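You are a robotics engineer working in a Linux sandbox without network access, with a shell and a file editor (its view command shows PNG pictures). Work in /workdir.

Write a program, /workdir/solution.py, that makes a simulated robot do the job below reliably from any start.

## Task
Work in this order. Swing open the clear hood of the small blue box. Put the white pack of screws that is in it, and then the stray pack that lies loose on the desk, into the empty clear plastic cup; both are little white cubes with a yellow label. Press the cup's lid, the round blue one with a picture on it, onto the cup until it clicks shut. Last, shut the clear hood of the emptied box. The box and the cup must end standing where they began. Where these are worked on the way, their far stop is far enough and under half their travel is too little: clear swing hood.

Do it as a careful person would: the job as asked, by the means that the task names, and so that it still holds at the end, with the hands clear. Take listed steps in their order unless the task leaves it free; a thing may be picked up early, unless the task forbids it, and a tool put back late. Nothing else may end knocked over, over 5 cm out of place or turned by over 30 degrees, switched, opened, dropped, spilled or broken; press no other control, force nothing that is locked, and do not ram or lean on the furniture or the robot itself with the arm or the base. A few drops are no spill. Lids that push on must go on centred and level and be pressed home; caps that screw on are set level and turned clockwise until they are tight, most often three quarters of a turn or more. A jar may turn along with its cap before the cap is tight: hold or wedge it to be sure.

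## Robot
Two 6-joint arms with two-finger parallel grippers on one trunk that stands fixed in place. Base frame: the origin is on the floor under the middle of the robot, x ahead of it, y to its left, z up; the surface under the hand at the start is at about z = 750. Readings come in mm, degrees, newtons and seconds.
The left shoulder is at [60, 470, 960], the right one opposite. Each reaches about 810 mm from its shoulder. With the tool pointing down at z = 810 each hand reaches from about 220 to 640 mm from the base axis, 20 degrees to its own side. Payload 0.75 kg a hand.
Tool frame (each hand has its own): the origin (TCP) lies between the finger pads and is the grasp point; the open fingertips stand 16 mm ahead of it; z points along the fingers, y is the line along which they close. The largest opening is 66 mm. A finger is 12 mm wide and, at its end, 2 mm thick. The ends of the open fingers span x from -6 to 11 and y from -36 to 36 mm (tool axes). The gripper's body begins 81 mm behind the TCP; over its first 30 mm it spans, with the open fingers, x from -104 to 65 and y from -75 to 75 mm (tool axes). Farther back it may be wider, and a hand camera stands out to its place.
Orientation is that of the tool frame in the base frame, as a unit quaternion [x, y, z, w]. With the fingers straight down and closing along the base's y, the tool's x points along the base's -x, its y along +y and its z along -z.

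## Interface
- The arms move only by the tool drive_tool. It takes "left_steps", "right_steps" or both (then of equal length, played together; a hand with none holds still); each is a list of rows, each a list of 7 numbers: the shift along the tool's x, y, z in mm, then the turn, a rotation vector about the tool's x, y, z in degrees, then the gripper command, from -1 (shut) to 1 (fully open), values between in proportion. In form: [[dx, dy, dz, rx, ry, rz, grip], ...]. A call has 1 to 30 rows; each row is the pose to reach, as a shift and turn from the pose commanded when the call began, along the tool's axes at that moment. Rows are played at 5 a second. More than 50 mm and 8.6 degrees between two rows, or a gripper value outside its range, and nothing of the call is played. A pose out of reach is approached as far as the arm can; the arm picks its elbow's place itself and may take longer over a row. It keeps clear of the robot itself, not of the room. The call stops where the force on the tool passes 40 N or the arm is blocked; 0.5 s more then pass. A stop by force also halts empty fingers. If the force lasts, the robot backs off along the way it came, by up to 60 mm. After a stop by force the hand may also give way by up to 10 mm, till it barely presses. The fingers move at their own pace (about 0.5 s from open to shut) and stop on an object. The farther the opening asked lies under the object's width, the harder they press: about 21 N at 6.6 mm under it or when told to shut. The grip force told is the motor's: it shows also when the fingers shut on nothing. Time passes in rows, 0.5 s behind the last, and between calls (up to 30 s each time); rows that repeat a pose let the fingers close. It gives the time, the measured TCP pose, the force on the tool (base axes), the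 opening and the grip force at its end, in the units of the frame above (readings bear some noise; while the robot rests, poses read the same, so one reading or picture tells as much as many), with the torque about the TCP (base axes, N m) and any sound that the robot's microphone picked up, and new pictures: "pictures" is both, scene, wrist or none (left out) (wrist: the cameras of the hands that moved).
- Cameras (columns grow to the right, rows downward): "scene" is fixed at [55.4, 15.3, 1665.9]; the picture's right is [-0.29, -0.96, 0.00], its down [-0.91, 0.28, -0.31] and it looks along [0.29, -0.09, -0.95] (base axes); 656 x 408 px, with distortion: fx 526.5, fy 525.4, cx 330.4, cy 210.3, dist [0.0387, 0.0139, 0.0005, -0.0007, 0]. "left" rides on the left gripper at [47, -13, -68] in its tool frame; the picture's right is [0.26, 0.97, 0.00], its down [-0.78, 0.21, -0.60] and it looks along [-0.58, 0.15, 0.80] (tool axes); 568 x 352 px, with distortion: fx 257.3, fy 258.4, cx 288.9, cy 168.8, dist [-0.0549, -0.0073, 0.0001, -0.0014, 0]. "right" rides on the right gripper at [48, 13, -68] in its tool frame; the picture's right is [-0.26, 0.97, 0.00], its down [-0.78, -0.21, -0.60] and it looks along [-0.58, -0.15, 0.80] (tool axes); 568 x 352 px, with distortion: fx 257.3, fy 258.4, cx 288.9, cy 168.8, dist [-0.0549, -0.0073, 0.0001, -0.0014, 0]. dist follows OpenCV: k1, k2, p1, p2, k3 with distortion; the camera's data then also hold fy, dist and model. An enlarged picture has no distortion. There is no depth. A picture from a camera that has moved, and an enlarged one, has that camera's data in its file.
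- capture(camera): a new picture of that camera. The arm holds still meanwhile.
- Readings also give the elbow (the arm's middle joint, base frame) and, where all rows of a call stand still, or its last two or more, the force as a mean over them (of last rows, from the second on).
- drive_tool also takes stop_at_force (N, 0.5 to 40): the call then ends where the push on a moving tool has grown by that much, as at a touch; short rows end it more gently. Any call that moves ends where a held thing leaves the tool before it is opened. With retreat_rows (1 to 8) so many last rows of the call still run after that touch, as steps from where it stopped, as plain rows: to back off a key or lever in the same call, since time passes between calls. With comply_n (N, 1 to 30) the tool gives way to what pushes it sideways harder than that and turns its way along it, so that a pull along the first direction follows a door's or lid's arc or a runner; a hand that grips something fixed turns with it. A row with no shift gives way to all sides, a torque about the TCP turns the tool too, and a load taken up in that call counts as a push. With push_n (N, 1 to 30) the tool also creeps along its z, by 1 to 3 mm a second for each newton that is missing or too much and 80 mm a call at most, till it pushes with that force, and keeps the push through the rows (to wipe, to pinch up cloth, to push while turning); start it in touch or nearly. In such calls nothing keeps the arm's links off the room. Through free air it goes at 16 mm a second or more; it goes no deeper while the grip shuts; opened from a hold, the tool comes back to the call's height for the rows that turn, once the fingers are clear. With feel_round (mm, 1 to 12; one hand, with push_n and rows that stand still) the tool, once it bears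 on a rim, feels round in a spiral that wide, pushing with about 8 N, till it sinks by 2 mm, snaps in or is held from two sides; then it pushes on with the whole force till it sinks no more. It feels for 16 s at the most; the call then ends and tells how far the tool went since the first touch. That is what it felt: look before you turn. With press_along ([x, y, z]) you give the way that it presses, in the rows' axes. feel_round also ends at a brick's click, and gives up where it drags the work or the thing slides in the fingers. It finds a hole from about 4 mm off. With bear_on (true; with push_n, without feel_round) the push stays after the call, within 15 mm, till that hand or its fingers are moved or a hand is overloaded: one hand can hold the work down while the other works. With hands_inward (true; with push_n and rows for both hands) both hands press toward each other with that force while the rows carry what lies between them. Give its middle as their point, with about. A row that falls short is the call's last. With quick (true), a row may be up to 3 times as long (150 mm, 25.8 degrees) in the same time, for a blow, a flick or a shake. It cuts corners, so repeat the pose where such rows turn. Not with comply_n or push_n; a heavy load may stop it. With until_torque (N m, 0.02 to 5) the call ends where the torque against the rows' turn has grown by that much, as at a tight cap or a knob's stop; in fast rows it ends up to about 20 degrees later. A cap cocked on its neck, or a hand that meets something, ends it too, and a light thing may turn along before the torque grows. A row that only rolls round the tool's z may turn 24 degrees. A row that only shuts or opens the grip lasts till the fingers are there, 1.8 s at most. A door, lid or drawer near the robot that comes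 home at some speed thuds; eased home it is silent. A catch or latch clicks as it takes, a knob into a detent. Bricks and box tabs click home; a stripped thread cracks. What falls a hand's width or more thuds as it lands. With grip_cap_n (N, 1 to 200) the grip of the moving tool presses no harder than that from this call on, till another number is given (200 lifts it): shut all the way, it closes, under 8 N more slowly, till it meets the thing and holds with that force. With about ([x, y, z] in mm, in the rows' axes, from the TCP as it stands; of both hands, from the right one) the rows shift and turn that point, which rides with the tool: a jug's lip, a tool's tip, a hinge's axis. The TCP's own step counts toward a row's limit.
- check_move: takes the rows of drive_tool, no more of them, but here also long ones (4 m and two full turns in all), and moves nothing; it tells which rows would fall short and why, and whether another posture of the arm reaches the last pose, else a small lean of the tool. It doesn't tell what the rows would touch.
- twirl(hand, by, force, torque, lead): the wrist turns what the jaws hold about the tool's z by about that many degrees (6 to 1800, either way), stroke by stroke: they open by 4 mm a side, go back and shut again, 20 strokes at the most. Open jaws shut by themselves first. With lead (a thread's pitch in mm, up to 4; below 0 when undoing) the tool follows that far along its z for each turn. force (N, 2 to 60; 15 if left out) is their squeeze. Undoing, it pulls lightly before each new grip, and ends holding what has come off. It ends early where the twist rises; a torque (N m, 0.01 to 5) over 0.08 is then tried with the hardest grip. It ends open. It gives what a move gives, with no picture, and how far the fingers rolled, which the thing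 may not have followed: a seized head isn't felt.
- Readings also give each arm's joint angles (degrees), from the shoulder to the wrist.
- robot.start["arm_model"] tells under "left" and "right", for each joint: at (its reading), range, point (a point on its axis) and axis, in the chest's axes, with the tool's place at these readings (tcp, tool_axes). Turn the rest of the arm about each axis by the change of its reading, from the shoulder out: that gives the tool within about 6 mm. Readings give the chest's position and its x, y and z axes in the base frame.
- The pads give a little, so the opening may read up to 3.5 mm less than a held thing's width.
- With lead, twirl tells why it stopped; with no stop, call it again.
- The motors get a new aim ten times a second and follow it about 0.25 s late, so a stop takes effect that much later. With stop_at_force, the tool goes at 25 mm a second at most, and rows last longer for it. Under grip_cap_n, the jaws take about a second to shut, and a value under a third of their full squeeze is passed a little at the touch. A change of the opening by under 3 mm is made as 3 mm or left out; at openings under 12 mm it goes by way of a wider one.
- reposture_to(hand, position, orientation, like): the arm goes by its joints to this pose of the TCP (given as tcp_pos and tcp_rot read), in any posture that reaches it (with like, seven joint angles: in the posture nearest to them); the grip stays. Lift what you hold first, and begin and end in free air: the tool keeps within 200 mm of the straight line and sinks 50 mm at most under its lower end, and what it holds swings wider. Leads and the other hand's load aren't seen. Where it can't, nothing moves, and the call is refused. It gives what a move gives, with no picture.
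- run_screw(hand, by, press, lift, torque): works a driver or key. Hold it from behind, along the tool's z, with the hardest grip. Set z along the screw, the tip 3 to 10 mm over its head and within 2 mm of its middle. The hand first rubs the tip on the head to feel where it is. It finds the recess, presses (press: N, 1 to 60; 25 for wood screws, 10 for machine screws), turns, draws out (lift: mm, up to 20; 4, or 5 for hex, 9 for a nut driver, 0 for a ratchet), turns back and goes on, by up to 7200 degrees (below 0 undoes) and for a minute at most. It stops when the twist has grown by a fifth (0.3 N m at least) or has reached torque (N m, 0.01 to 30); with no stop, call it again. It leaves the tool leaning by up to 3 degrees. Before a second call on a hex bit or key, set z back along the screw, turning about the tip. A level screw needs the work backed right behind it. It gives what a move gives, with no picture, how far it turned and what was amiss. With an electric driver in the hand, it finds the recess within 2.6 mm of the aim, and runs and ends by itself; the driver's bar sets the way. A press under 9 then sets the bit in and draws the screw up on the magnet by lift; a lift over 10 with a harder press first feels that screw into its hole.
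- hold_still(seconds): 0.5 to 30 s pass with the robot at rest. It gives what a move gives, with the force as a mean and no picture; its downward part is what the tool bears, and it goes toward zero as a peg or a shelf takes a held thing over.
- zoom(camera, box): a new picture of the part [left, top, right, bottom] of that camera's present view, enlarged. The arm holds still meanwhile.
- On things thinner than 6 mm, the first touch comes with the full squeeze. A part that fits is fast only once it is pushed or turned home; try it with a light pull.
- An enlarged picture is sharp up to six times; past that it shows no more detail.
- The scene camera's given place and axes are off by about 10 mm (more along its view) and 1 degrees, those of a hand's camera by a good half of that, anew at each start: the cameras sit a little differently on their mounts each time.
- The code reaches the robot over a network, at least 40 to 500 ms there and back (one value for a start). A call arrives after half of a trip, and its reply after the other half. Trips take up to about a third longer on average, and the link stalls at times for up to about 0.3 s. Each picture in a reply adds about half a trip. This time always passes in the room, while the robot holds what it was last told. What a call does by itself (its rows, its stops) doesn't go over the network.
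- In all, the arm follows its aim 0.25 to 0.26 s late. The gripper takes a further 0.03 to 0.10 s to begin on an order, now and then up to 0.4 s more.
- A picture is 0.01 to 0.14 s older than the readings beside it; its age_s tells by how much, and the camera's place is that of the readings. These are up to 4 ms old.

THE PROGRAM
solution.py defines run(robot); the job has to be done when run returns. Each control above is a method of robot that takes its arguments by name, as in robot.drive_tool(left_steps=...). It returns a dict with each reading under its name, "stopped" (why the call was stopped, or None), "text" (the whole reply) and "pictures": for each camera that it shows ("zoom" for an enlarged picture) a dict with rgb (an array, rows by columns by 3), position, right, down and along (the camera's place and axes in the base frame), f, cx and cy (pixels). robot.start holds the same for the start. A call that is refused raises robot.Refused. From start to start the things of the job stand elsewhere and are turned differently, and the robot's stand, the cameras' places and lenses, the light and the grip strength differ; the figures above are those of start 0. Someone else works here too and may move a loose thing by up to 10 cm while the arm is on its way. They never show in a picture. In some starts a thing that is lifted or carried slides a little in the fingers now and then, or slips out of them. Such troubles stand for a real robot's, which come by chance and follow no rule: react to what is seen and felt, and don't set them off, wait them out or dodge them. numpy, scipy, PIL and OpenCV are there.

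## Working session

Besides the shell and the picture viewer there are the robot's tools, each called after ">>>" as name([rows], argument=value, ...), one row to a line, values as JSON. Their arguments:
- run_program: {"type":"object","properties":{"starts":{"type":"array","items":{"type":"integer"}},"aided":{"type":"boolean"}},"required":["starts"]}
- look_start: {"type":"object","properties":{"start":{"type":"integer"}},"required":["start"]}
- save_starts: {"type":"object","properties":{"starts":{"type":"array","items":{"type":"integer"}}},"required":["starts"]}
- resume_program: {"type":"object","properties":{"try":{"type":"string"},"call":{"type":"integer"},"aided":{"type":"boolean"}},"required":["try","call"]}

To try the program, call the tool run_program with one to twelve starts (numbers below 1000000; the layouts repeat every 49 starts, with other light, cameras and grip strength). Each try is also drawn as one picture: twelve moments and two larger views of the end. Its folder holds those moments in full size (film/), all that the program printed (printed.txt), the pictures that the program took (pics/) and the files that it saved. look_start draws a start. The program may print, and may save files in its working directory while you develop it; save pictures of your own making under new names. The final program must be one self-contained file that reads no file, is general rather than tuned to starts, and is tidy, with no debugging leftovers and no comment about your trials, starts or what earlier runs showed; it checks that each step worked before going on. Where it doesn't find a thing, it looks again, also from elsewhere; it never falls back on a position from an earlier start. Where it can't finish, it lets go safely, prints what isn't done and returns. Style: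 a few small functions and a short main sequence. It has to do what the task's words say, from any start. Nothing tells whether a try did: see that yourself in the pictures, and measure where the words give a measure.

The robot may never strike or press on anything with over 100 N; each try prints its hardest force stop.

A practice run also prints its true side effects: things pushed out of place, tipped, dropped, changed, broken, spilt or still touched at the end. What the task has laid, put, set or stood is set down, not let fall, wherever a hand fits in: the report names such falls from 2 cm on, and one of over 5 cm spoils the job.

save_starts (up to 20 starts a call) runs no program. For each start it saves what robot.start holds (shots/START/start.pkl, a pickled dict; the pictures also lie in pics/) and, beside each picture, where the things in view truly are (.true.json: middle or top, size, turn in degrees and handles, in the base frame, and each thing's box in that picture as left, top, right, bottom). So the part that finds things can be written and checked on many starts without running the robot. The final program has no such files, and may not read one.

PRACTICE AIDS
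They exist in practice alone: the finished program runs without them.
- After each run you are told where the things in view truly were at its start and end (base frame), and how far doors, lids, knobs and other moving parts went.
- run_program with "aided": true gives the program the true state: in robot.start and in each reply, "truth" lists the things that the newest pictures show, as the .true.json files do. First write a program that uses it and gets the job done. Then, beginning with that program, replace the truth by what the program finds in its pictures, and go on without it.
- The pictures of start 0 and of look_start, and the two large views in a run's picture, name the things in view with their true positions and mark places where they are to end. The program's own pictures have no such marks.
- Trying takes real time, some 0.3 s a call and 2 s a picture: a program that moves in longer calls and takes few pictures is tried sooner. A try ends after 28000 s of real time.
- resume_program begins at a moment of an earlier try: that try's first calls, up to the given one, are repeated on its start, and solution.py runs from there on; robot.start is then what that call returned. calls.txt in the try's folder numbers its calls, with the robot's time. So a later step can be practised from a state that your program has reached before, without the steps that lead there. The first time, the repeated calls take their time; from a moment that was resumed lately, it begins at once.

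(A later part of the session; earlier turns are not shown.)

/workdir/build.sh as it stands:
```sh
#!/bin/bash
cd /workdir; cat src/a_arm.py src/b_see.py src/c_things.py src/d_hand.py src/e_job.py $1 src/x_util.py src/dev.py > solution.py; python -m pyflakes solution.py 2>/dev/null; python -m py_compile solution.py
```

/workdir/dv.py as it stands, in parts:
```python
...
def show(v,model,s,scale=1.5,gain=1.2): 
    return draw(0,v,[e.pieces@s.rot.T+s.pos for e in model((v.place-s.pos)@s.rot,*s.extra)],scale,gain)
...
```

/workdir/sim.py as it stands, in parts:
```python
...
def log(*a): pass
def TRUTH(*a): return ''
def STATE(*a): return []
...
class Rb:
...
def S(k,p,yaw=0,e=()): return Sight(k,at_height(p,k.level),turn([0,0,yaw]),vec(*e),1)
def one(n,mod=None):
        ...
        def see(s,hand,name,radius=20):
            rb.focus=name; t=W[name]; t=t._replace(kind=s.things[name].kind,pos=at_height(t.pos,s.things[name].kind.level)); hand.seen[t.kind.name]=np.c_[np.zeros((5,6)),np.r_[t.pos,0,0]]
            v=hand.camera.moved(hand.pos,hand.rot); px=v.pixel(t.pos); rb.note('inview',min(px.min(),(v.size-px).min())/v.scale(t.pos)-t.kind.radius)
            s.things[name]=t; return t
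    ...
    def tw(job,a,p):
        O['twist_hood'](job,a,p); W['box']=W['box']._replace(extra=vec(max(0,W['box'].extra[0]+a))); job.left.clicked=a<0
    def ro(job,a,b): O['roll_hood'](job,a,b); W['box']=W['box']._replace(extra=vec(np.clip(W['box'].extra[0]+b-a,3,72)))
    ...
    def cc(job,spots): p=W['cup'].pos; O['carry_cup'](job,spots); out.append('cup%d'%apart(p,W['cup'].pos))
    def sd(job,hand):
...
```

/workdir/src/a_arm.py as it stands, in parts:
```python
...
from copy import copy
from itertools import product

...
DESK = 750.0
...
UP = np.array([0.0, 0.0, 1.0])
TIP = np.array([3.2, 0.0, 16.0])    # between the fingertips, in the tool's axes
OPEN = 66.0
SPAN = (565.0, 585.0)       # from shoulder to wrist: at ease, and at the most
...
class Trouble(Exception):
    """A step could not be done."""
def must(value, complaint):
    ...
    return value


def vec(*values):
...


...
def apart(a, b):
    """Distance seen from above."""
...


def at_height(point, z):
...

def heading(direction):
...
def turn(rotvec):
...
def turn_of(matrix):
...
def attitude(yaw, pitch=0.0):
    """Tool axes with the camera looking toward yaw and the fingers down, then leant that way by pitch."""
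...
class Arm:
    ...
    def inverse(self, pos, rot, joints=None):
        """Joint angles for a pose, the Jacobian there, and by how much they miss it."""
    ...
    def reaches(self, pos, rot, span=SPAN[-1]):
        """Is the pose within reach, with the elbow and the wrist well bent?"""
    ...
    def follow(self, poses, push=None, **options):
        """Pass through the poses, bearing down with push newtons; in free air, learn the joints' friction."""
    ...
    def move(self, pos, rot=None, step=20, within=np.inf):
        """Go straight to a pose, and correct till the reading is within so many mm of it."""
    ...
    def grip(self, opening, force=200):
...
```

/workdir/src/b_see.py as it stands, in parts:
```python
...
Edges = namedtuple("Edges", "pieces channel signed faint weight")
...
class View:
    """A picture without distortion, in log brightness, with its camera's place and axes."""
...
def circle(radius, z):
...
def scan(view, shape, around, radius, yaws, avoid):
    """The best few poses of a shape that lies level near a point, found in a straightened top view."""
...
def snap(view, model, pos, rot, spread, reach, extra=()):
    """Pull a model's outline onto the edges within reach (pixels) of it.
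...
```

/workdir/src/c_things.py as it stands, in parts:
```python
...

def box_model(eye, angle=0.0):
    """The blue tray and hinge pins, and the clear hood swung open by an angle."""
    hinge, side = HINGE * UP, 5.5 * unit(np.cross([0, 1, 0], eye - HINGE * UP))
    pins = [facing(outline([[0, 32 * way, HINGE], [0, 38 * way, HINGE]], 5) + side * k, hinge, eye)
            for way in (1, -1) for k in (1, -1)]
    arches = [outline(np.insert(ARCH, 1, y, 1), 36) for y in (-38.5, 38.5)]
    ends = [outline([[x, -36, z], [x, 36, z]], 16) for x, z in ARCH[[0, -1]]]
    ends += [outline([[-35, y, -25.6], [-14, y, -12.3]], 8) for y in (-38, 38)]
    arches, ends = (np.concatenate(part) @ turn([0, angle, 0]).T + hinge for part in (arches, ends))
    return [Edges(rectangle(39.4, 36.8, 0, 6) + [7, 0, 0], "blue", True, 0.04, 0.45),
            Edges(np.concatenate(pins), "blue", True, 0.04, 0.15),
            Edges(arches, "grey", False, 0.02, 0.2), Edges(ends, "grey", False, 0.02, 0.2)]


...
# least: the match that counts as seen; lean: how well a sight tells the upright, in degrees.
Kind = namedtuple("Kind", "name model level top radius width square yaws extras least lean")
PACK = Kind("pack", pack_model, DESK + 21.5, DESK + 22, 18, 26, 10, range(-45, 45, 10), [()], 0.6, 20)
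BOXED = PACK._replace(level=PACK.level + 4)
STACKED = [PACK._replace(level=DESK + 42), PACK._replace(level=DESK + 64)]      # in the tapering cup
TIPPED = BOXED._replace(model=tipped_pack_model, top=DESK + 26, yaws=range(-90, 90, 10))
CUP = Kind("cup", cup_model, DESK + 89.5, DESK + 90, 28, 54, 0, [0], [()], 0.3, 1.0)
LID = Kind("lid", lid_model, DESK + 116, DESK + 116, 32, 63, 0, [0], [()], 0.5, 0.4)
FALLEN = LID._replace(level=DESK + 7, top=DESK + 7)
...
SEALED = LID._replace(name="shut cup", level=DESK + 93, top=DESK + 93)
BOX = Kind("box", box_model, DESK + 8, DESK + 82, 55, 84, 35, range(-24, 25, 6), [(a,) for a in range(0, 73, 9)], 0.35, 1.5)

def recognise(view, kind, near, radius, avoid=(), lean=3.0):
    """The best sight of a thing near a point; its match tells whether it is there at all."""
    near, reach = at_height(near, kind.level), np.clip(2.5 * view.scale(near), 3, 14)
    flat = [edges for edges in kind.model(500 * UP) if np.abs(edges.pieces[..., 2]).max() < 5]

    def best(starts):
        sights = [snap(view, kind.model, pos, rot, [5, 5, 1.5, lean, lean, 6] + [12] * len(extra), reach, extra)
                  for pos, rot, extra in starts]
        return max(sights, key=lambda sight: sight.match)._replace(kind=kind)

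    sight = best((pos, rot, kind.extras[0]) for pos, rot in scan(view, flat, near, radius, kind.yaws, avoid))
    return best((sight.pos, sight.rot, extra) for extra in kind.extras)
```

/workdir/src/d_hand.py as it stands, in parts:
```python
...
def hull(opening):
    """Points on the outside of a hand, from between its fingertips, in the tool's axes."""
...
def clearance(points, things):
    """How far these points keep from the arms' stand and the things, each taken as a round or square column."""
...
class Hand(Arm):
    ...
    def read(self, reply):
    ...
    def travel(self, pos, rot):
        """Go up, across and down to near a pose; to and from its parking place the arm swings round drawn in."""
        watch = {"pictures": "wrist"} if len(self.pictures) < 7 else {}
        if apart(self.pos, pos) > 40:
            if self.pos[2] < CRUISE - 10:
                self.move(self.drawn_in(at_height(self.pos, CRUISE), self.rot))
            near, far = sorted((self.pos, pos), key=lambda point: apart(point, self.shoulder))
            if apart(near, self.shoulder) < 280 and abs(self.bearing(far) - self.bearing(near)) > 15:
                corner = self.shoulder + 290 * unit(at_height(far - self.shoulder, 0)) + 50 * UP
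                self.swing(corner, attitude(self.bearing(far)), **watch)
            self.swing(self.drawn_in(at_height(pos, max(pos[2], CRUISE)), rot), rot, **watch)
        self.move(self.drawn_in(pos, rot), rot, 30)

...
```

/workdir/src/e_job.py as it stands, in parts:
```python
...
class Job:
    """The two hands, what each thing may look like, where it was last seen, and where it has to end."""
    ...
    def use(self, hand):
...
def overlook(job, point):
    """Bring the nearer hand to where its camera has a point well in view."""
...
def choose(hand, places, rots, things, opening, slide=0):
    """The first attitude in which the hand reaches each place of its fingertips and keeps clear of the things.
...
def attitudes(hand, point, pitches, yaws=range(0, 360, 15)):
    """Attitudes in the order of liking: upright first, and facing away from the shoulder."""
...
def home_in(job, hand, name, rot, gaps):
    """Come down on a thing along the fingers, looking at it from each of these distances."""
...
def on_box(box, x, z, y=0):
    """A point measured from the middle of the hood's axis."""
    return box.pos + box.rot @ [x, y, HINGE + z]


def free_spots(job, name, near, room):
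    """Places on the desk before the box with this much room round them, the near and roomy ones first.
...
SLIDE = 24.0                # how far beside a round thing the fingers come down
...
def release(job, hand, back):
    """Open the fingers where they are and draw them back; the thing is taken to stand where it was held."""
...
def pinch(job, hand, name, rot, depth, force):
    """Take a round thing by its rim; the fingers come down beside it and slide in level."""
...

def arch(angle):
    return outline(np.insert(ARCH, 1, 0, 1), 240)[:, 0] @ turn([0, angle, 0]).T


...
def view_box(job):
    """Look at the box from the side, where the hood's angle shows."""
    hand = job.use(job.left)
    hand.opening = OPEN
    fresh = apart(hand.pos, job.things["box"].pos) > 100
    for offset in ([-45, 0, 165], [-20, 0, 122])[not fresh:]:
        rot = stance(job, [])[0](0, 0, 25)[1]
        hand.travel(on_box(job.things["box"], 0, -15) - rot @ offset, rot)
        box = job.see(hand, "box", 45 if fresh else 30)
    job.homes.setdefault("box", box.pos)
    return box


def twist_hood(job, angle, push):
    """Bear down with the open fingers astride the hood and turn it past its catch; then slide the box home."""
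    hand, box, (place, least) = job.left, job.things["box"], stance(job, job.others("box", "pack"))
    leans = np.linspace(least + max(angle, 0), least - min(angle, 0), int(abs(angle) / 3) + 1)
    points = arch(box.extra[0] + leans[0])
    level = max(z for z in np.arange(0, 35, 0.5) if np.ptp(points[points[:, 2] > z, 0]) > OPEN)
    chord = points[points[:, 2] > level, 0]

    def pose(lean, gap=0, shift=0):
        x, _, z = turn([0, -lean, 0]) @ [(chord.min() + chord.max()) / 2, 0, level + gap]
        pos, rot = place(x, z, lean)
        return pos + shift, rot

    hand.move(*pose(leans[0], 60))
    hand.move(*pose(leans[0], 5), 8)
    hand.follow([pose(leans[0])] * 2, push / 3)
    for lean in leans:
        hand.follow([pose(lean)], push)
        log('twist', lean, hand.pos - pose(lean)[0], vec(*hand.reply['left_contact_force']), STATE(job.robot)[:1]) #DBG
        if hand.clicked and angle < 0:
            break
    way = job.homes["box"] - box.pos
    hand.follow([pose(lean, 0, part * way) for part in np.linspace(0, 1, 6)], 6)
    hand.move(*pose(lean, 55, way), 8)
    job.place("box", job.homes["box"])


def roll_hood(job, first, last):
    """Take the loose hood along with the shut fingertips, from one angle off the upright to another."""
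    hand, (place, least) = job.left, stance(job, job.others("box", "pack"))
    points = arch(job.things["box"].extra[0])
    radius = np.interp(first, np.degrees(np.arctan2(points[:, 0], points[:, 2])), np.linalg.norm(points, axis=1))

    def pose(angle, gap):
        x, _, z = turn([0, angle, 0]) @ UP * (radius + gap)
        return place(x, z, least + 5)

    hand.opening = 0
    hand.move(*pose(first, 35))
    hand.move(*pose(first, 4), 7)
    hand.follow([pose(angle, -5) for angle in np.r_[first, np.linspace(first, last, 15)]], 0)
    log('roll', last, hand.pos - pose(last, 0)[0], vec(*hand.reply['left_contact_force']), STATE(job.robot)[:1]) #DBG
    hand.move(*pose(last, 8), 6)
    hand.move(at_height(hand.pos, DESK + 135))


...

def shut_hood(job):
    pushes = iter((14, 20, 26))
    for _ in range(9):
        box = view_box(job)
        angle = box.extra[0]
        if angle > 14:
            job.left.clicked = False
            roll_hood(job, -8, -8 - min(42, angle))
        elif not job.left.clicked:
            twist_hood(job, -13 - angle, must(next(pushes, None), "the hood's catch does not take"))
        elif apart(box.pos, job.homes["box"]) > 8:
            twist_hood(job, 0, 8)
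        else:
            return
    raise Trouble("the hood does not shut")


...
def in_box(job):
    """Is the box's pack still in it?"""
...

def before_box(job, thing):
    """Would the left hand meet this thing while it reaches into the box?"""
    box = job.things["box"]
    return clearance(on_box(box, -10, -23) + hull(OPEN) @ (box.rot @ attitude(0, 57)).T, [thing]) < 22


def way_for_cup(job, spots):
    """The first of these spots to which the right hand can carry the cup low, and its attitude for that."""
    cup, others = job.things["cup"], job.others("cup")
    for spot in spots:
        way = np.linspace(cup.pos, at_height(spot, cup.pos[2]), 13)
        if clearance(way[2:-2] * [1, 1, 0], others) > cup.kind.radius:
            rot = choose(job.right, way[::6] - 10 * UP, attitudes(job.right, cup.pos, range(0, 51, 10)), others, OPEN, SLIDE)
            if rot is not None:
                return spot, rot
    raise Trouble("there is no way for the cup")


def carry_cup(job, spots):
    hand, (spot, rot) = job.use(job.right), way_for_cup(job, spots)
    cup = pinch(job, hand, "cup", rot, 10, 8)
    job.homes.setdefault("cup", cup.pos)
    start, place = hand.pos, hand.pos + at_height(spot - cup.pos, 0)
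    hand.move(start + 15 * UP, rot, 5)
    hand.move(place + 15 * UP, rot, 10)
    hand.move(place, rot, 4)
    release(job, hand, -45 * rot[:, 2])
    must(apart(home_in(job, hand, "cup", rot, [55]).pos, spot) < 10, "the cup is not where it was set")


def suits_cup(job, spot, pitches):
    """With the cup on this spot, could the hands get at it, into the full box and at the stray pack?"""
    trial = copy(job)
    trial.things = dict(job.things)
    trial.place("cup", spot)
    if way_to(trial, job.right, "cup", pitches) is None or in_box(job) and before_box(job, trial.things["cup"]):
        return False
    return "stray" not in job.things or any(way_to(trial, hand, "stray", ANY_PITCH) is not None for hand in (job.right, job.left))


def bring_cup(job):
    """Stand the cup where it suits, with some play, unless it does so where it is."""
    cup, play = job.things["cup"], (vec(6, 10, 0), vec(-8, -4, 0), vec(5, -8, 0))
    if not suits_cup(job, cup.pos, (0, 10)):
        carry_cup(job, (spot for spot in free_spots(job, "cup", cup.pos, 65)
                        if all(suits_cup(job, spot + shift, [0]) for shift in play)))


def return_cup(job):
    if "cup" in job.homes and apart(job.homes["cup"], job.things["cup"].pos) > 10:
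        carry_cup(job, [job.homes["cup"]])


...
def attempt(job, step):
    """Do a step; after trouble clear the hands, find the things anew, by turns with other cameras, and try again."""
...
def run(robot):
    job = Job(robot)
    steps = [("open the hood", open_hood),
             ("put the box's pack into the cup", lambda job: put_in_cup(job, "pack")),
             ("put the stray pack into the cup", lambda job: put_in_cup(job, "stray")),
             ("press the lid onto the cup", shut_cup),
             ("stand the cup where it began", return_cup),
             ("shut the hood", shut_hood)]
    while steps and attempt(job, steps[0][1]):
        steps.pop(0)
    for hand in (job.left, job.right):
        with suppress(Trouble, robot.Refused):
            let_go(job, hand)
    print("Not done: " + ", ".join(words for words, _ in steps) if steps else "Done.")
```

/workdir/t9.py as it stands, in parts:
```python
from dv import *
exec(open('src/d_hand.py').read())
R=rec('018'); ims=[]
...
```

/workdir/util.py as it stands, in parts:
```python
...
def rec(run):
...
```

```bash
cd /workdir && cp -r src bak/src_023 && python - <<'E'
import re
def sub(path, old, new, n=1):
    s=open(path).read(); assert s.count(old)>=1,(path,old[:50]); open(path,'w').write(s.replace(old,new) if n==0 else s.replace(old,new,n))
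J='src/e_job.py'; C='src/c_things.py'; H='src/d_hand.py'
sub(H,"        if apart(self.pos, pos) > 40:\n","        if apart(self.pos, pos) > 40 or np.linalg.norm(turn_of(rot @ self.rot.T)) > 30:\n")
# looks
sub(C,'''def box_model(''','''def glaring_lid_model(eye):
    """The lid with a lamp mirrored in its flat top: a white disc in a blue rim."""
    return [Edges(circle(28.9, 0), "red", True, 0.1, 0.5), Edges(circle(28.9, 0)[:, ::-1], "blue", True, 0.04, 0.5)]


def box_model(''')
sub(C,'"name model level','"name models level')
sub(C,'Kind("pack", pack_model,','Kind("pack", [pack_model],')
sub(C,'model=tipped_pack_model','models=[tipped_pack_model]')
sub(C,'Kind("cup", cup_model,','Kind("cup", [cup_model],')
sub(C,'Kind("lid", lid_model,','Kind("lid", [lid_model, glaring_lid_model],')
sub(C,'Kind("box", box_model,','Kind("box", [box_model],')
s=open(C).read(); i=s.index('    flat = [edges')
s=s[:i]+'''
    def best(starts):
        fits = [(snap(view, model, pos, rot, [5, 5, 1.5, lean, lean, 6] + [12] * len(extra), reach, extra), model)
                for model, pos, rot, extra in starts]
        return max(fits, key=lambda fit: fit[0].match)

    def level_part(model):
        return [edges for edges in model(500 * UP) if np.abs(edges.pieces[..., 2]).max() < 5]

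    sight, model = best((model, pos, rot, kind.extras[0]) for model in kind.models
                        for pos, rot in scan(view, level_part(model), near, radius, kind.yaws, avoid))
    return best((model, sight.pos, sight.rot, extra) for extra in kind.extras)[0]._replace(kind=kind)
'''
open(C,'w').write(s)
E
cat > /tmp/t.py <<'E'
import sys; sys.path.insert(0,'/workdir')
from dv import *
for run in ('023_start33','023_start0','023_start38','023_start46','021_start24','021_start37'):
    R=rec(run); i0=[i for i,(n,k,r) in enumerate(R) if n=='capture'][0]
    centres=[vec(x, y, DESK + 50) for y in (200, 0, -200, -400) for x in (290, 490)]
    out=[]
    for j,c in enumerate(centres):
        v=View(R[i0+1+j][2]['pictures']['zoom'])
        out.append([round(100*recognise(v,k._replace(models=[glaring_lid_model]),c,145,lean=.7).match) for k in (LID,FALLEN)])
    print(run,out)
E
python /tmp/t.py
```

```text
023_start33 [[22, 17], [24, 29], [23, 10], [23, 29], [22, 16], [75, 32], [15, 10], [31, 25]]
023_start0 [[22, 16], [20, 21], [22, 10], [21, 23], [18, 13], [19, 31], [17, 11], [23, 31]]
023_start38 [[20, 17], [27, 21], [19, 18], [27, 22], [16, 15], [43, 31], [13, 12], [6, 5]]
023_start46 [[16, 18], [23, 20], [19, 17], [22, 25], [19, 19], [19, 25], [17, 13], [22, 28]]
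021_start24 [[8, 8], [19, 19], [14, 18], [20, 22], [11, 15], [18, 31], [11, 19], [23, 34]]
021_start37 [[23, 18], [21, 24], [24, 18], [25, 24], [20, 15], [58, 34], [18, 11], [20, 41]]
```

```bash
cd /workdir && cat > /tmp/ed.py <<'E'
def sub(path, old, new):
    s=open(path).read(); assert s.count(old)==1,(path,s.count(old),old[:60]); open(path,'w').write(s.replace(old,new))
def func(path, name, new):
    """replace a top-level function"""
    import re
    s=open(path).read(); m=re.search(r'^def %s\(.*?(?=\n\n\n|\Z)'%name, s, re.S|re.M); assert m,name
    open(path,'w').write(s[:m.start()]+new.strip('\n')+('\n' if m.end()==len(s) else '')+s[m.end():])
J='/workdir/src/e_job.py'; C='/workdir/src/c_things.py'; H='/workdir/src/d_hand.py'; A='/workdir/src/a_arm.py'; B='/workdir/src/b_see.py'
E
python - <<'E'
exec(open('/tmp/ed.py').read())
func(J,'stance','''
def stance(job):
    """How the left hand gets at the hood, one finger before it and one behind.

    Gives a function from the fingertips' place and the lean back about the hood's axis to the tool's pose.
    """
    box = job.things["box"]
    for pitch in (0, 10, 20, 30):
        def pose(x, z, lean):
            rot = box.rot @ turn([0, -lean, 0]) @ attitude(-90, pitch)
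            return on_box(box, x, z) - rot @ TIP, rot

        if job.left.reaches(*pose(20, 45, LEAN)):
            return pose
    raise Trouble("the hood is out of reach")


def before_box(job, thing):
    """Would the left hand meet this thing while it works the hood, or reaches into the full box?"""
    box = job.things["box"]
    poses = [stance(job)(-8, 12, LEAN + lean) for lean in (0, 12, 25)]
    if in_box(job):
        poses.append((on_box(box, -24, -14), box.rot @ attitude(0, 57)))
    return min(clearance(pos + (hull(OPEN) + TIP) @ rot.T, [thing]) for pos, rot in poses) < 20
''')
s=open(J).read(); i=s.rindex('def before_box'); j=s.index('def way_for_cup'); open(J,'w').write(s[:i]+s[j:])
sub(J,'''def arch(angle):''','''LEAN = 20.0                 # the least by which the hand leans back from the hood, in degrees
ASTRIDE = 60.0              # the fingers' opening on the hood; opening them fully frees it from between them


def arch(angle):''')
sub(J,'stance(job, [])[0](0, 0, 25)[1]','stance(job)(0, 0, LEAN + 5)[1]')
sub(J,'''    job.homes.setdefault("box", box.pos)
    return box''','''    return box''')
func(J,'twist_hood','''
def twist_hood(job, angle, push):
    """Bear down with the fingers astride the hood and turn it past its catch; then slide the box home."""
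    hand, box, place = job.left, job.things["box"], stance(job)
    leans = LEAN + np.linspace(max(angle, 0), -min(angle, 0), int(abs(angle) / 3) + 1)
    points = arch(box.extra[0] + leans[0])
    level = max(z for z in np.arange(0, 35, 0.5) if np.ptp(points[points[:, 2] > z, 0]) > ASTRIDE)
    chord = points[points[:, 2] > level, 0]

    def pose(lean, gap=0, shift=0):
        x, _, z = turn([0, -lean, 0]) @ [(chord.min() + chord.max()) / 2, 0, level + gap]
        pos, rot = place(x, z, lean)
        return pos + shift, rot

    hand.opening = ASTRIDE
    hand.move(*pose(leans[0], 55))
    hand.move(*pose(leans[0], 5), 8)
    hand.follow([pose(leans[0])] * 2, 9)
    log('touch', hand.pos - pose(leans[0])[0], hand.width, vec(*hand.reply['left_contact_force'])) #DBG
    must(abs(hand.pos[2] - pose(leans[0])[0][2]) < 8, "the hood is not between the fingers")
    way = job.homes.setdefault("box", box.pos) - box.pos
    for lean in leans:
        hand.follow([pose(lean)], push)
        log('twist', lean, hand.pos - pose(lean)[0], hand.width, vec(*hand.reply['left_contact_force']), STATE(job.robot)[:1]) #DBG
        if hand.clicked and angle < 0:
            break
    hand.follow([pose(lean, 0, part * way) for part in np.linspace(0, 1, 6)], 6)
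    log('slid', hand.pos - pose(lean, 0, way)[0], hand.width, STATE(job.robot)[:1]) #DBG
    hand.follow([pose(lean, 0, way)], 0)
    hand.grip(OPEN)
    hand.move(*pose(lean, 50, way), 8)
    job.place("box", job.homes["box"])
''')
sub(J,'hand, (place, least) = job.left, stance(job, job.others("box", "pack"))','hand, place = job.left, stance(job)')
sub(J,'place(x, z, least + 5)','place(x, z, LEAN + 5)')
sub(J,'pushes = iter((14, 20, 26))','pushes = iter((20, 25, 28))')
sub(J,'''def shut_hood(job):
''','''def shut_hood(job):
    if before_box(job, job.things["cup"]):
        bring_cup(job)
''')
func(J,'way_for_cup','''
def way_for_cup(job, spots):
    """The first of these spots to which the cup can be carried low, the hand for that, and its attitude."""
    cup, others = job.things["cup"], job.others("cup")
    for spot in spots:
        way = np.linspace(cup.pos, at_height(spot, cup.pos[2]), 13)
        if clearance(way[2:-2] * [1, 1, 0], others) > cup.kind.radius:
            for pitch, hand in product(range(0, 51, 10), (job.right, job.left)):
                rot = choose(hand, way[::6] - 10 * UP, attitudes(hand, cup.pos, [pitch]), others, OPEN, SLIDE)
                if rot is not None:
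                    return spot, job.use(hand), rot
    raise Trouble("there is no way for the cup")
''')
sub(J,'hand, (spot, rot) = job.use(job.right), way_for_cup(job, spots)','spot, hand, rot = way_for_cup(job, spots)')
sub(J,'''could the hands get at it, into the full box and at the stray pack?''','''could the hands get at it, at the box and at the stray pack?''')
sub(J,'''is None or in_box(job) and before_box(''','''is None or before_box(''')
func(J,'return_cup','''
def return_cup(job, early=False):
    """Stand the cup where it began; early, only if it leaves the way to the hood free there."""
    cup = job.things["cup"]
    home = job.homes.get("cup", cup.pos)
    if apart(home, cup.pos) > 10 and not (early and before_box(job, cup._replace(pos=home))):
        carry_cup(job, [home])
''')
sub(J,'''             ("stand the cup where it began", return_cup),
             ("shut the hood", shut_hood)]''','''             ("bring the cup back", lambda job: return_cup(job, early=True)),
             ("shut the hood", shut_hood),
             ("leave the cup where it began", return_cup)]''')
E
sed -i 's/def cc(job,spots): p=W\[.cup.\].pos; O\[.carry_cup.\](job,spots); out.append(.*$/def cc(job,spots):\n        p=W["cup"].pos; sp,h,r=way_for_cup(job,spots); O["carry_cup"](job,[sp]); out.append("cup%d%s%.0f%s"%(apart(p,W["cup"].pos),h.side[0],-np.degrees(np.arcsin(r[2,0])),"late" if job.left.clicked else ""))/' sim.py
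sed -i "s/W\['box'\]=W\['box'\]._replace(extra=vec(max/W['box']=W['box']._replace(extra=vec(max/" sim.py
cat > simall.sh <<'E'
#!/bin/bash
cd /workdir; (python sim.py $(seq 0 2 48) > v/s0.txt 2>&1 & python sim.py 1 3 $(seq 7 2 47) > v/s1.txt 2>&1; wait); cat v/s0.txt v/s1.txt | sort -n | sed 's/rows [0-9]* //; s/Done\. //; s/l:pack\[[^]]*\] //; s/\. */ /g' | grep -vE '^[0-9]+ \| $' | cut -c1-200
E
./build.sh; time ./simall.sh
```

```text
0 cup181r20 cup19r-0 Trouble: there is no way for the cup cup200r20late | elbow 41 return_cup/cc/carry_cup
1 cup72r-0 cup19r-0 cup88r-0late | 
2 cup60r10 r:stray[-150 -380 ] cup20r-0 cup80r10late | jump -18 hi/home_in/travel
3 | elbow 35 lay/lay_lid/release
10 cup34r-0 | 
11 cup110r-0 cup109r-0late | elbow 39 cc/carry_cup/release
14 | elbow 38 open_hood/ro/roll_hood
15 cup97r-0 cup20r-0 cup112r-0late | 
20 cup51r10 cup51r10late | 
21 | elbow 38 open_hood/ro/roll_hood
22 cup102r10 cup102r10late | elbow 38 put/put_in_cup/take_pack
24 cup102r30 | 
26 cup143l-0 cup143l-0late | elbow 34 cc/carry_cup/release
27 cup215r20 cup215r20late | 
28 cup15r-0 cup14r-0late | 
29 cup27r10 r:stray[-130 -400 ] cup27r10late | 
30 | elbow 38 open_hood/ro/roll_hood
31 cup168l10 cup168l10late | elbow 42 bring_cup/cc/carry_cup
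33 cup57l-0 cup57l-0late | elbow 34 cc/carry_cup/release; cup -0 put/put_in_cup/take_pack
36 cup68r-0 r:stray[-170 -340 ] cup68r10late | elbow 38 put/put_in_cup/take_pack
37 r:stray[-150 -280 ] | 
38 cup387r40 r:stray[-130 -240 ] cup387r40late | 
39 cup74l-0 cup74l-0late | 
40 cup22r-0 cup21r-0late | 
41 cup113l-0 cup113l-0late | elbow 42 cc/carry_cup/release; lid 7 put/put_in_cup/take_pack
44 cup115r20 cup115r20late | elbow 38 put/put_in_cup/take_pack
46 cup39r-0 l:stray[ -50 -200 ] cup38r-0late | elbow 41 put_in_cup/move_pack/take_pack
48 cup152r-0 cup151r-0late | 
real	2m14.843s
user	4m8.668s
sys	0m0.690s
```

```bash
cd /workdir && cat > /tmp/t.py <<'E'
import sys; sys.path.insert(0,'/workdir'); sys.argv=['x']
exec(open('/workdir/sim.py').read().split("if __name__")[0])
a=Rb(0).arms['left']
for b in [(422,75),(422,125),(472,25),(472,75),(472,125),(522,25),(522,75),(522,125),(572,175)]:
    box=S(BOX,b,0,[0]); bot=vec(b[0]+66,b[1]+204,0); row=[]
    for least in (-10,0,10,20):
        for pitch in (0,10,20,30):
            res=[]
            for lean in (least,least+20):
                rot=turn([0,-lean,0])@attitude(-90,pitch); x,_,z=turn([0,-lean,0])@[0,0,22]; pos=on_box(box,x,z)-rot@TIP
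                q=a.inverse(pos,rot)[0]; pts=pos+(hull(OPEN)+TIP)@rot.T
                res.append((np.linalg.norm(pos+rot@a.wrist-a.shoulder),q[4],np.maximum(apart(pts,bot)-np.interp(pts[:,2],(980,1050),(43,17)),pts[:,2]-1068).min()))
            if res[0][0]<566: row.append('L%d:p%d d%.0f w%.0f b%.0f'%(least,pitch,res[0][0],min(res[0][1],res[1][1]),res[0][2])); break
    print(b,' | '.join(row))
print(a.wrist)
E
python /tmp/t.py
```

```text
(422, 75) L-10:p10 d544 w46 b75 | L0:p0 d542 w50 b104 | L10:p0 d515 w44 b110 | L20:p0 d490 w43 b119
(422, 125) L-10:p0 d536 w53 b99 | L0:p0 d506 w44 b104 | L10:p0 d477 w38 b110 | L20:p0 d450 w38 b119
(472, 25) L-10:p30 d564 w36 b7 | L0:p20 d559 w33 b57 | L10:p10 d557 w37 b91 | L20:p0 d559 w48 b119
(472, 75) L-10:p20 d558 w41 b52 | L0:p10 d551 w39 b80 | L10:p0 d547 w45 b110 | L20:p0 d520 w42 b119
(472, 125) L-10:p10 d552 w46 b75 | L0:p0 d543 w46 b104 | L10:p0 d512 w39 b110 | L20:p0 d483 w36 b119
(522, 25) L10:p30 d546 w14 b38 | L20:p10 d563 w33 b104
(522, 75) L0:p30 d547 w26 b12 | L10:p10 d558 w33 b91 | L20:p0 d553 w42 b119
(522, 125) L-10:p30 d554 w39 b7 | L0:p10 d560 w38 b80 | L10:p0 d550 w40 b110 | L20:p0 d518 w36 b119
(572, 175) L0:p20 d561 w33 b57 | L10:p0 d561 w37 b110 | L20:p0 d526 w30 b119
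[  -0.   -0. -200.]
```

```bash
cd /workdir && python - <<'E'
exec(open('/tmp/ed.py').read())
func(J,'stance','''
def stance(job):
    """How the left hand gets at the hood, one finger before it and one behind, leaning back as little as it can.

    Gives a function to the tool's pose from the fingertips' place and a further lean about the hood's axis.
    """
    box = job.things["box"]
    for span, least, pitch in product(SPAN, (0, 10, 20), (0, 10)):
        def pose(x, z, lean):
            rot = box.rot @ turn([0, -least - lean, 0]) @ attitude(-90, pitch)
            return on_box(box, x, z) - rot @ TIP, rot

        if job.left.reaches(*pose(0, 22, 0), span):
            return pose, least
    raise Trouble("the hood is out of reach")
''')
sub(J,'''stance(job)(-8, 12, LEAN + lean) for lean in (0, 12, 25)]''','''stance(job)[0](-8, 14, lean) for lean in (0, 22)]''')
sub(J,'[thing]) for pos, rot in poses) < 20','[thing]) for pos, rot in poses) < 16')
sub(J,'''LEAN = 20.0                 # the least by which the hand leans back from the hood, in degrees
''','')
sub(J,'''        rot = stance(job)(0, 0, LEAN + 5)[1]
''','''        rot = job.things["box"].rot @ turn([0, -25, 0]) @ attitude(-90)
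''')
sub(J,'''hand, box, place = job.left, job.things["box"], stance(job)
    leans = LEAN + np.linspace(''','''hand, box, (place, least) = job.left, job.things["box"], stance(job)
    leans = np.linspace(''')
sub(J,'points = arch(box.extra[0] + leans[0])','points = arch(box.extra[0] + least + leans[0])')
sub(J,'x, _, z = turn([0, -lean, 0]) @ [(chord','x, _, z = turn([0, -least - lean, 0]) @ [(chord')
sub(J,'hand, place = job.left, stance(job)','hand, (place, least) = job.left, stance(job)')
sub(J,'place(x, z, LEAN + 5)','place(x, z, 25 - least)')
E
./build.sh; time ./simall.sh
```

```text
0 cup178l10 cup178l10late | 
1 cup57r-0 | 
2 cup41r10 r:stray[-150 -380 ] | jump -18 hi/home_in/travel
3 | elbow 35 lay/lay_lid/release
10 cup46r-0 | 
11 cup110r-0 cup109r-0 | elbow 39 cc/carry_cup/release
14 | elbow 38 open_hood/ro/roll_hood
15 cup97r-0 | 
20 cup33r10 | 
21 | elbow 38 open_hood/ro/roll_hood
22 cup95r10 cup94r10late | elbow 41 return_cup/cc/carry_cup
24 cup102r30 | 
26 cup140l10 cup140l10late | 
27 cup215r20 cup215r20late | 
29 r:stray[-130 -400 ] | 
30 | elbow 38 open_hood/ro/roll_hood
31 cup143l10 cup143l10late | 
33 cup48r10 | 
36 cup61r-0 r:stray[-170 -340 ] | elbow 34 cc/carry_cup/release
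37 r:stray[-150 -280 ] | 
38 cup387r40 r:stray[-130 -240 ] cup387r40late | 
39 cup74l-0 | 
41 cup113l-0 | elbow 42 cc/carry_cup/release; lid 7 put/put_in_cup/take_pack
44 cup95r20 cup95r20late | 
46 cup33r-0 l:stray[ -50 -200 ] cup32r-0 | elbow 41 put_in_cup/move_pack/take_pack
48 cup107r-0 | 
real	1m50.820s
user	3m22.075s
sys	0m0.513s
```

```bash
cd /workdir && python - <<'E'
exec(open('/tmp/ed.py').read())
func(J,'way_for_cup','''
def way_for_cup(job, start, end):
    """The hand that can carry the cup low from one spot to another, and its attitude for that."""
    way, others = np.linspace(at_height(start, DESK), at_height(end, DESK), 13), job.others("cup")
    if clearance(way[2:-2], others) > job.things["cup"].kind.radius:
        for pitch, hand in product((0, 10, 20, 30), (job.right, job.left)):
            rot = choose(hand, way[::6] + 80 * UP, attitudes(hand, start, [pitch]), others, OPEN, SLIDE)
            if rot is not None:
                return end, hand, rot
    return None


def route_for_cup(job, spots):
    """The legs by which the cup gets to one of these spots: straight, or else with a stop between."""
    start = job.things["cup"].pos
    routes = [[spot] for spot in spots]
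    routes += [[stop, spot] for spot in spots[:2] for stop in free_spots(job, "cup", (start + spot) / 2, 55)[:25]]
    legs = ([way_for_cup(job, *ends) for ends in zip([start] + route, route)] for route in routes)
    return must(next(filter(all, legs), None), "there is no way for the cup")
''')
func(J,'carry_cup','''
def carry_cup(job, spot, hand, rot):
    cup = pinch(job, job.use(hand), "cup", rot, 10, 8)
    job.homes.setdefault("cup", cup.pos)
    start, place = hand.pos, hand.pos + at_height(spot - cup.pos, 0)
    hand.move(start + 15 * UP, rot, 5)
    hand.move(place + 15 * UP, rot, 10)
    hand.move(place, rot, 4)
    release(job, hand, -45 * rot[:, 2])
    must(apart(home_in(job, hand, "cup", rot, [55]).pos, spot) < 15, "the cup is not where it was set")
''')
func(J,'bring_cup','''
def bring_cup(job):
    """Stand the cup where it suits, with some play, unless it does so where it is."""
    cup, play = job.things["cup"], (vec(6, 10, 0), vec(-8, -4, 0), vec(5, -8, 0))
    if not suits_cup(job, cup.pos, (0, 10)):
        spots = (spot for spot in free_spots(job, "cup", cup.pos, 65)
                 if all(suits_cup(job, spot + shift, [0]) for shift in play))
        for leg in route_for_cup(job, list(islice(spots, 6))):
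            carry_cup(job, *leg)
''')
sub(J,'''        carry_cup(job, [home])''','''        for leg in route_for_cup(job, [home]):
            carry_cup(job, *leg)''')
sub(A,'from itertools import product','from itertools import islice, product')
func(J,'survey','''
def search(job, viewer):
    """The best sight of each wanted thing on the whole desk, or None if one of them does not show."""
    centres = [vec(x, y, DESK + 50) for y in (200, 0, -200, -400) for x in (290, 490)]
    views, found = viewer(job, centres), {}
    for name, kinds in job.wanted.items():
        avoid = [sight for other, sight in found.items() if (name, other) != ("pack", "box")]
        sights = [recognise(view, kind, centre, 145, avoid, 0.7 if viewer is scene_views else 3)
                  for view, centre in zip(views, centres) for kind in kinds]

        def merit(sight):
            missed = sum(apart(sight.pos, pos) < 45 for missing, pos in job.misses if missing == name)
            return sight.match * 0.8 ** missed - min(apart(sight.pos, job.things.get(name, sight).pos), 100) / 800

        sight = max(sights, key=merit)
        log('survey', name, sight.kind.level, sight.pos, np.array(sorted(s.match for s in sights)[-6:]) * 100, TRUTH(job.robot, sight)) #DBG
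        if sight.match < sight.kind.least:
            print(f"The {name} does not show.")
            return None
        found[name] = sight._replace(pos=at_height(sight.pos, sight.kind.level), rot=turn([0, 0, heading(sight.rot[:, 0])]))
    return found


def survey(job, viewer):
    """Find the things, if need be with the hands' cameras, and set their places right by a close look at the box."""
    found = must(search(job, viewer) or viewer is scene_views and search(job, hand_views), "a thing is not to be seen")
    job.things.update(found)
    shift = view_box(job).pos - found.pop("box").pos
    for name, sight in found.items():
        job.place(name, sight.pos + shift)
    job.see(overlook(job, job.things["cup"].pos), "cup", 40)
''')
s=open('sim.py').read(); i=s.index('    def cc('); j=s.index('    def sd(')
open('sim.py','w').write(s[:i]+'''    def cc(job,sp,h,r):
        p=W["cup"].pos; O["carry_cup"](job,sp,h,r); out.append("cup%d%s%.0f%s"%(apart(p,W["cup"].pos),h.side[0],abs(np.degrees(np.arcsin(r[2,0]))),"late" if job.left.clicked else "" if "lid" in W else "back"))
'''+s[j:])
E
./build.sh; time ./simall.sh
```

```text
0 cup178l10 cup178l10late | 
1 cup57r0 cup57r0back | 
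2 cup41r10 r:stray[-150 -380 ] cup41r10back | jump -18 hi/home_in/travel
3 | elbow 35 lay/lay_lid/release
10 cup46r0 cup46r0back | 
11 cup110r0 cup109r0back | elbow 39 cc/carry_cup/release
14 | elbow 38 open_hood/ro/roll_hood
15 cup97r0 cup97r0back | 
20 cup33r10 cup33r10back | 
21 | elbow 38 open_hood/ro/roll_hood
22 cup95r10 cup94r10late | elbow 41 return_cup/cc/carry_cup
24 cup102r30 cup102r30back | 
26 cup140l10 cup140l10late | 
27 cup215r20 cup215r20late | 
29 r:stray[-130 -400 ] | 
30 | elbow 38 open_hood/ro/roll_hood
31 cup143l10 cup143l10late | 
33 cup48r10 cup48r10back | 
36 cup61r0 r:stray[-170 -340 ] cup61r0back | elbow 33 cc/carry_cup/release
37 r:stray[-150 -280 ] | 
38 cup188l10 cup200r0 r:stray[-130 -240 ] cup200r0late cup187l20late | elbow 41 bring_cup/cc/carry_cup
39 cup74l0 cup74l0back | 
41 cup113l0 cup113l0back | elbow 42 cc/carry_cup/release; lid 7 put/put_in_cup/take_pack
44 cup95r20 cup95r20late | 
46 cup33r0 l:stray[ -50 -200 ] cup32r0back | elbow 41 put_in_cup/move_pack/take_pack
48 cup107r0 cup107r0back | 
real	2m0.284s
user	3m39.771s
sys	0m0.566s
```

```bash
cd /workdir && cat > x8.py <<'E'

def run(robot):
    job = Job(robot)
    for _ in range(2):
        job.left.clicked = False
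        if not (attempt(job, open_hood) and attempt(job, shut_hood)): break
E
./build.sh x8.py; cp /tmp/ed.py ed.py
```

```text
(no output)
```

>>> run_program(starts=[45,18,14,8], aided=true)

```text
start 45: the program ran to its end; ended at 430 s after 209 calls; force stops 0; side effects: none; picture: runs/024_start45/film.png
truly, at the start (base frame, mm): clear swing hood middle [418.0, 75.0, 803.0], turned to -0.0 degrees (shut 0.0, open 72.0); sealed pack of screws middle [417.0, 75.0, 765.0], turned -90.0 degrees; clear water cup middle [266.0, -64.0, 795.0], turned -105.0 degrees; sealed pack of screws middle [380.0, -111.0, 761.0], turned -118.0 degrees; blue bottle cap middle [488.0, 279.0, 1061.0], turned -50.0 degrees; blue cup lid middle [380.0, -250.0, 863.0], turned -90.0 degrees; large water bottle middle [488.0, 279.0, 907.0], turned -50.0 degrees; blue swing-hood box middle [429.0, 75.0, 772.0], turned -90.0 degrees; white talc bottle middle [380.0, -250.0, 803.0], turned -90.0 degrees; steel wristwatch middle [682.0, 63.0, 899.0], turned -62.0 degrees; red precision screwdriver middle [559.0, -46.0, 754.0], turned -131.0 degrees; watch bracelet end middle [710.0, 78.0, 897.0], turned to -0.0 degrees (shut 0.0, open 100.0); small black screwdriver middle [604.0, 43.0, 753.0], turned 58.0 degrees; loudspeaker module middle [484.0, -168.0, 755.0], turned -87.0 degrees; blue pry stick middle [623.0, 15.0, 753.0], turned -120.0 degrees; clear tool bag middle [625.0, 19.0, 755.0]
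truly, at the end (base frame, mm): clear swing hood middle [415.0, 74.0, 803.0], turned to -0.0 degrees (shut 0.0, open 72.0); sealed pack of screws middle [412.0, 74.0, 765.0], turned -89.0 degrees; clear water cup middle [266.0, -64.0, 795.0], turned -105.0 degrees; sealed pack of screws middle [380.0, -111.0, 761.0], turned -118.0 degrees; blue swing-hood box middle [426.0, 75.0, 772.0], turned -89.0 degrees; large water bottle middle [488.0, 279.0, 907.0], turned -50.0 degrees; red precision screwdriver middle [559.0, -46.0, 754.0], turned -131.0 degrees; blue bottle cap middle [488.0, 279.0, 1061.0], turned -50.0 degrees; small black screwdriver middle [604.0, 43.0, 753.0], turned 58.0 degrees; blue pry stick middle [623.0, 15.0, 753.0], turned -120.0 degrees; clear tool bag middle [625.0, 19.0, 755.0]; loudspeaker module middle [484.0, -168.0, 755.0], turned -87.0 degrees; white phone battery middle [533.0, -146.0, 755.0], turned -87.0 degrees; opened grey phone middle [547.0, -145.0, 753.0], turned -87.0 degrees; blue cup lid middle [380.0, -250.0, 863.0], turned -90.0 degrees; black back shell middle [654.0, -51.0, 754.0], turned -119.0 degrees
truly, parts that move: clear swing hood turns from 0 (shut) to 72 (open) degrees: -0 at the start, -0 to 72 on the way, -0 at the end; watch bracelet end turns from 0 (shut) to 100 (open) degrees: -0 at the start, -0 to -0 on the way, -0 at the end; warmer switch slides from 0 (shut) to 16 (open) mm: -0 at the start, -0 to -0 on the way, -0 at the end
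Trouble: the left arm was stopped: stopped in row 2 (left hand): the held thing left the tool; the commanded pose is now the measured one

start 18: the program ran to its end; ended at 632 s after 314 calls; force stops 1, the hardest at 40 N; side effects: none; picture: runs/024_start18/film.png
truly, at the start (base frame, mm): clear swing hood middle [468.0, 25.0, 803.0], turned to -0.0 degrees (shut 0.0, open 72.0); sealed pack of screws middle [467.0, 25.0, 765.0], turned -90.0 degrees; clear water cup middle [324.0, -152.0, 795.0], turned -16.0 degrees; sealed pack of screws middle [263.0, -431.0, 761.0], turned 67.0 degrees; blue cup lid middle [430.0, -300.0, 863.0], turned -90.0 degrees; white talc bottle middle [430.0, -300.0, 803.0], turned -90.0 degrees; blue bottle cap middle [538.0, 229.0, 1061.0], turned -50.0 degrees; short side strap middle [522.0, -509.0, 757.0]; black head mount plate middle [524.0, -545.0, 758.0], turned -86.0 degrees; large water bottle middle [538.0, 229.0, 907.0], turned -50.0 degrees; blue swing-hood box middle [479.0, 25.0, 772.0], turned -90.0 degrees; green main board middle [616.0, -350.0, 755.0], turned 112.0 degrees; black head strap middle [568.0, -547.0, 759.0]; loudspeaker module middle [534.0, -218.0, 755.0], turned -87.0 degrees; used tissue wad middle [596.0, -251.0, 753.0]; blue film strip middle [659.0, -388.0, 750.0], turned -90.0 degrees
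truly, at the end (base frame, mm): clear swing hood middle [469.0, 25.0, 803.0], turned to -0.0 degrees (shut 0.0, open 72.0); sealed pack of screws middle [466.0, 26.0, 765.0], turned -87.0 degrees; clear water cup middle [324.0, -152.0, 795.0], turned -16.0 degrees; sealed pack of screws middle [263.0, -431.0, 761.0], turned 67.0 degrees; blue swing-hood box middle [480.0, 26.0, 772.0], turned -87.0 degrees; large water bottle middle [538.0, 229.0, 907.0], turned -50.0 degrees; red precision screwdriver middle [609.0, -96.0, 754.0], turned -131.0 degrees; small black screwdriver middle [654.0, -7.0, 753.0], turned 58.0 degrees; blue bottle cap middle [538.0, 229.0, 1061.0], turned -50.0 degrees; blue pry stick middle [673.0, -35.0, 753.0], turned -120.0 degrees; clear tool bag middle [675.0, -31.0, 755.0]; loudspeaker module middle [534.0, -218.0, 755.0], turned -87.0 degrees; white phone battery middle [583.0, -196.0, 755.0], turned -87.0 degrees; opened grey phone middle [597.0, -195.0, 753.0], turned -87.0 degrees; blue cup lid middle [430.0, -300.0, 863.0], turned -90.0 degrees; black back shell middle [704.0, -101.0, 754.0], turned -119.0 degrees
truly, parts that move: clear swing hood turns from 0 (shut) to 72 (open) degrees: -0 at the start, -0 to 72 on the way, -0 at the end; watch bracelet end turns from 0 (shut) to 100 (open) degrees: -0 at the start, -0 to -0 on the way, -0 at the end; warmer switch slides from 0 (shut) to 16 (open) mm: -0 at the start, -0 to -0 on the way, -0 at the end
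Trouble: the left arm was stopped: stopped in row 2 (left hand): the held thing left the tool; the commanded pose is now the measured one
Trouble: the left arm was stopped: stopped in row 7 (left hand): the held thing left the tool; the commanded pose is now the measured one
Trouble: the left arm was stopped: stopped in row 2 (left hand): the force on the tool passed its limit at 40 N (the readings are from after the stop); the commanded pose is now the measured one
Trouble: the left arm was stopped: stopped in row 2 (left hand): the held thing left the tool; the commanded pose is now the measured one

start 14: the program ran to its end; ended at 1105 s after 548 calls; force stops 0; side effects: none; picture: runs/024_start14/film.png
truly, at the start (base frame, mm): clear swing hood middle [518.0, 25.0, 803.0], turned to -0.0 degrees (shut 0.0, open 72.0); sealed pack of screws middle [517.0, 25.0, 765.0], turned -90.0 degrees; clear water cup middle [446.0, -169.0, 795.0], turned -120.0 degrees; sealed pack of screws middle [307.0, -135.0, 761.0], turned -130.0 degrees; blue bottle cap middle [588.0, 229.0, 1061.0], turned -50.0 degrees; blue cup lid middle [480.0, -300.0, 863.0], turned -90.0 degrees; large water bottle middle [588.0, 229.0, 907.0], turned -50.0 degrees; blue swing-hood box middle [529.0, 25.0, 772.0], turned -90.0 degrees; white talc bottle middle [480.0, -300.0, 803.0], turned -90.0 degrees; loudspeaker module middle [584.0, -218.0, 755.0], turned -87.0 degrees; red precision screwdriver middle [659.0, -96.0, 754.0], turned -131.0 degrees
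truly, at the end (base frame, mm): clear swing hood middle [534.0, 22.0, 803.0], turned to -0.0 degrees (shut 0.0, open 72.0); sealed pack of screws middle [526.0, 22.0, 765.0], turned -87.0 degrees; clear water cup middle [446.0, -169.0, 795.0], turned -120.0 degrees; sealed pack of screws middle [307.0, -135.0, 761.0], turned -130.0 degrees; blue cup lid middle [480.0, -300.0, 863.0], turned -90.0 degrees; white talc bottle middle [480.0, -300.0, 803.0], turned -90.0 degrees; loudspeaker module middle [584.0, -218.0, 755.0], turned -87.0 degrees; blue bottle cap middle [588.0, 229.0, 1061.0], turned -50.0 degrees; white phone battery middle [633.0, -196.0, 755.0], turned -87.0 degrees; used tissue wad middle [646.0, -251.0, 753.0]; opened grey phone middle [647.0, -195.0, 753.0], turned -87.0 degrees; large water bottle middle [588.0, 229.0, 907.0], turned -50.0 degrees; short side strap middle [572.0, -509.0, 757.0]; blue swing-hood box middle [544.0, 22.0, 772.0], turned -88.0 degrees; red precision screwdriver middle [659.0, -96.0, 754.0], turned -131.0 degrees
truly, parts that move: clear swing hood turns from 0 (shut) to 72 (open) degrees: -0 at the start, -0 to 72 on the way, -0 at the end; warmer switch slides from 0 (shut) to 16 (open) mm: -0 at the start, -0 to -0 on the way, -0 at the end; watch bracelet end turns from 0 (shut) to 100 (open) degrees: -0 at the start, -0 to -0 on the way, -0 at the end
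Trouble: the left arm was stopped: stopped in row 5 (left hand): the held thing left the tool; the commanded pose is now the measured one
Trouble: the left arm was stopped: stopped in row 4 (left hand): the held thing left the tool; the commanded pose is now the measured one
Trouble: the left arm was stopped: stopped in row 5 (left hand): the held thing left the tool; the commanded pose is now the measured one
Trouble: the left arm was stopped: stopped in row 2 (left hand): the held thing left the tool; the commanded pose is now the measured one
Trouble: the left arm was stopped: stopped in row 2 (left hand): the held thing left the tool; the commanded pose is now the measured one
Trouble: the hood is out of reach
Trouble: the hood is out of reach
Trouble: the left arm was stopped: stopped in row 2 (left hand): the held thing left the tool; the commanded pose is now the measured one
Trouble: the hood is out of reach
Trouble: the hood is out of reach

start 8: the program ran to its end; ended at 390 s after 208 calls; force stops 0; side effects: none; picture: runs/024_start8/film.png
truly, at the start (base frame, mm): clear swing hood middle [518.0, 125.0, 803.0], turned to -0.0 degrees (shut 0.0, open 72.0); sealed pack of screws middle [517.0, 125.0, 765.0], turned -90.0 degrees; clear water cup middle [430.0, -89.0, 795.0], turned 37.0 degrees; sealed pack of screws middle [324.0, -119.0, 761.0], turned -154.0 degrees; blue cup lid middle [480.0, -200.0, 863.0], turned -90.0 degrees; blue swing-hood box middle [529.0, 125.0, 772.0], turned -90.0 degrees; white talc bottle middle [480.0, -200.0, 803.0], turned -90.0 degrees; large water bottle middle [588.0, 329.0, 907.0], turned -50.0 degrees; red precision screwdriver middle [659.0, 4.0, 754.0], turned -131.0 degrees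; loudspeaker module middle [584.0, -118.0, 755.0], turned -87.0 degrees; white phone battery middle [633.0, -96.0, 755.0], turned -87.0 degrees
truly, at the end (base frame, mm): clear swing hood middle [516.0, 124.0, 803.0], turned to -0.0 degrees (shut 0.0, open 72.0); sealed pack of screws middle [512.0, 124.0, 765.0], turned -89.0 degrees; clear water cup middle [430.0, -89.0, 795.0], turned 37.0 degrees; sealed pack of screws middle [324.0, -119.0, 761.0], turned -154.0 degrees; blue swing-hood box middle [527.0, 124.0, 772.0], turned -89.0 degrees; large water bottle middle [588.0, 329.0, 907.0], turned -50.0 degrees; red precision screwdriver middle [659.0, 4.0, 754.0], turned -131.0 degrees; small black screwdriver middle [704.0, 93.0, 753.0], turned 58.0 degrees; blue pry stick middle [723.0, 65.0, 753.0], turned -120.0 degrees; clear tool bag middle [725.0, 69.0, 755.0]; steel wristwatch middle [782.0, 112.0, 899.0], turned -62.0 degrees; loudspeaker module middle [584.0, -118.0, 755.0], turned -87.0 degrees; white phone battery middle [633.0, -96.0, 755.0], turned -87.0 degrees; opened grey phone middle [647.0, -95.0, 753.0], turned -87.0 degrees; watch bracelet end middle [810.0, 128.0, 897.0], turned to -0.0 degrees (shut 0.0, open 100.0); black back shell middle [754.0, -1.0, 754.0], turned -119.0 degrees
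truly, parts that move: clear swing hood turns from 0 (shut) to 72 (open) degrees: -0 at the start, -0 to 72 on the way, -0 at the end; watch bracelet end turns from 0 (shut) to 100 (open) degrees: -0 at the start, -0 to -0 on the way, -0 at the end
Trouble: the left arm was stopped: stopped in row 2 (left hand): the held thing left the tool; the commanded pose is now the measured one
```

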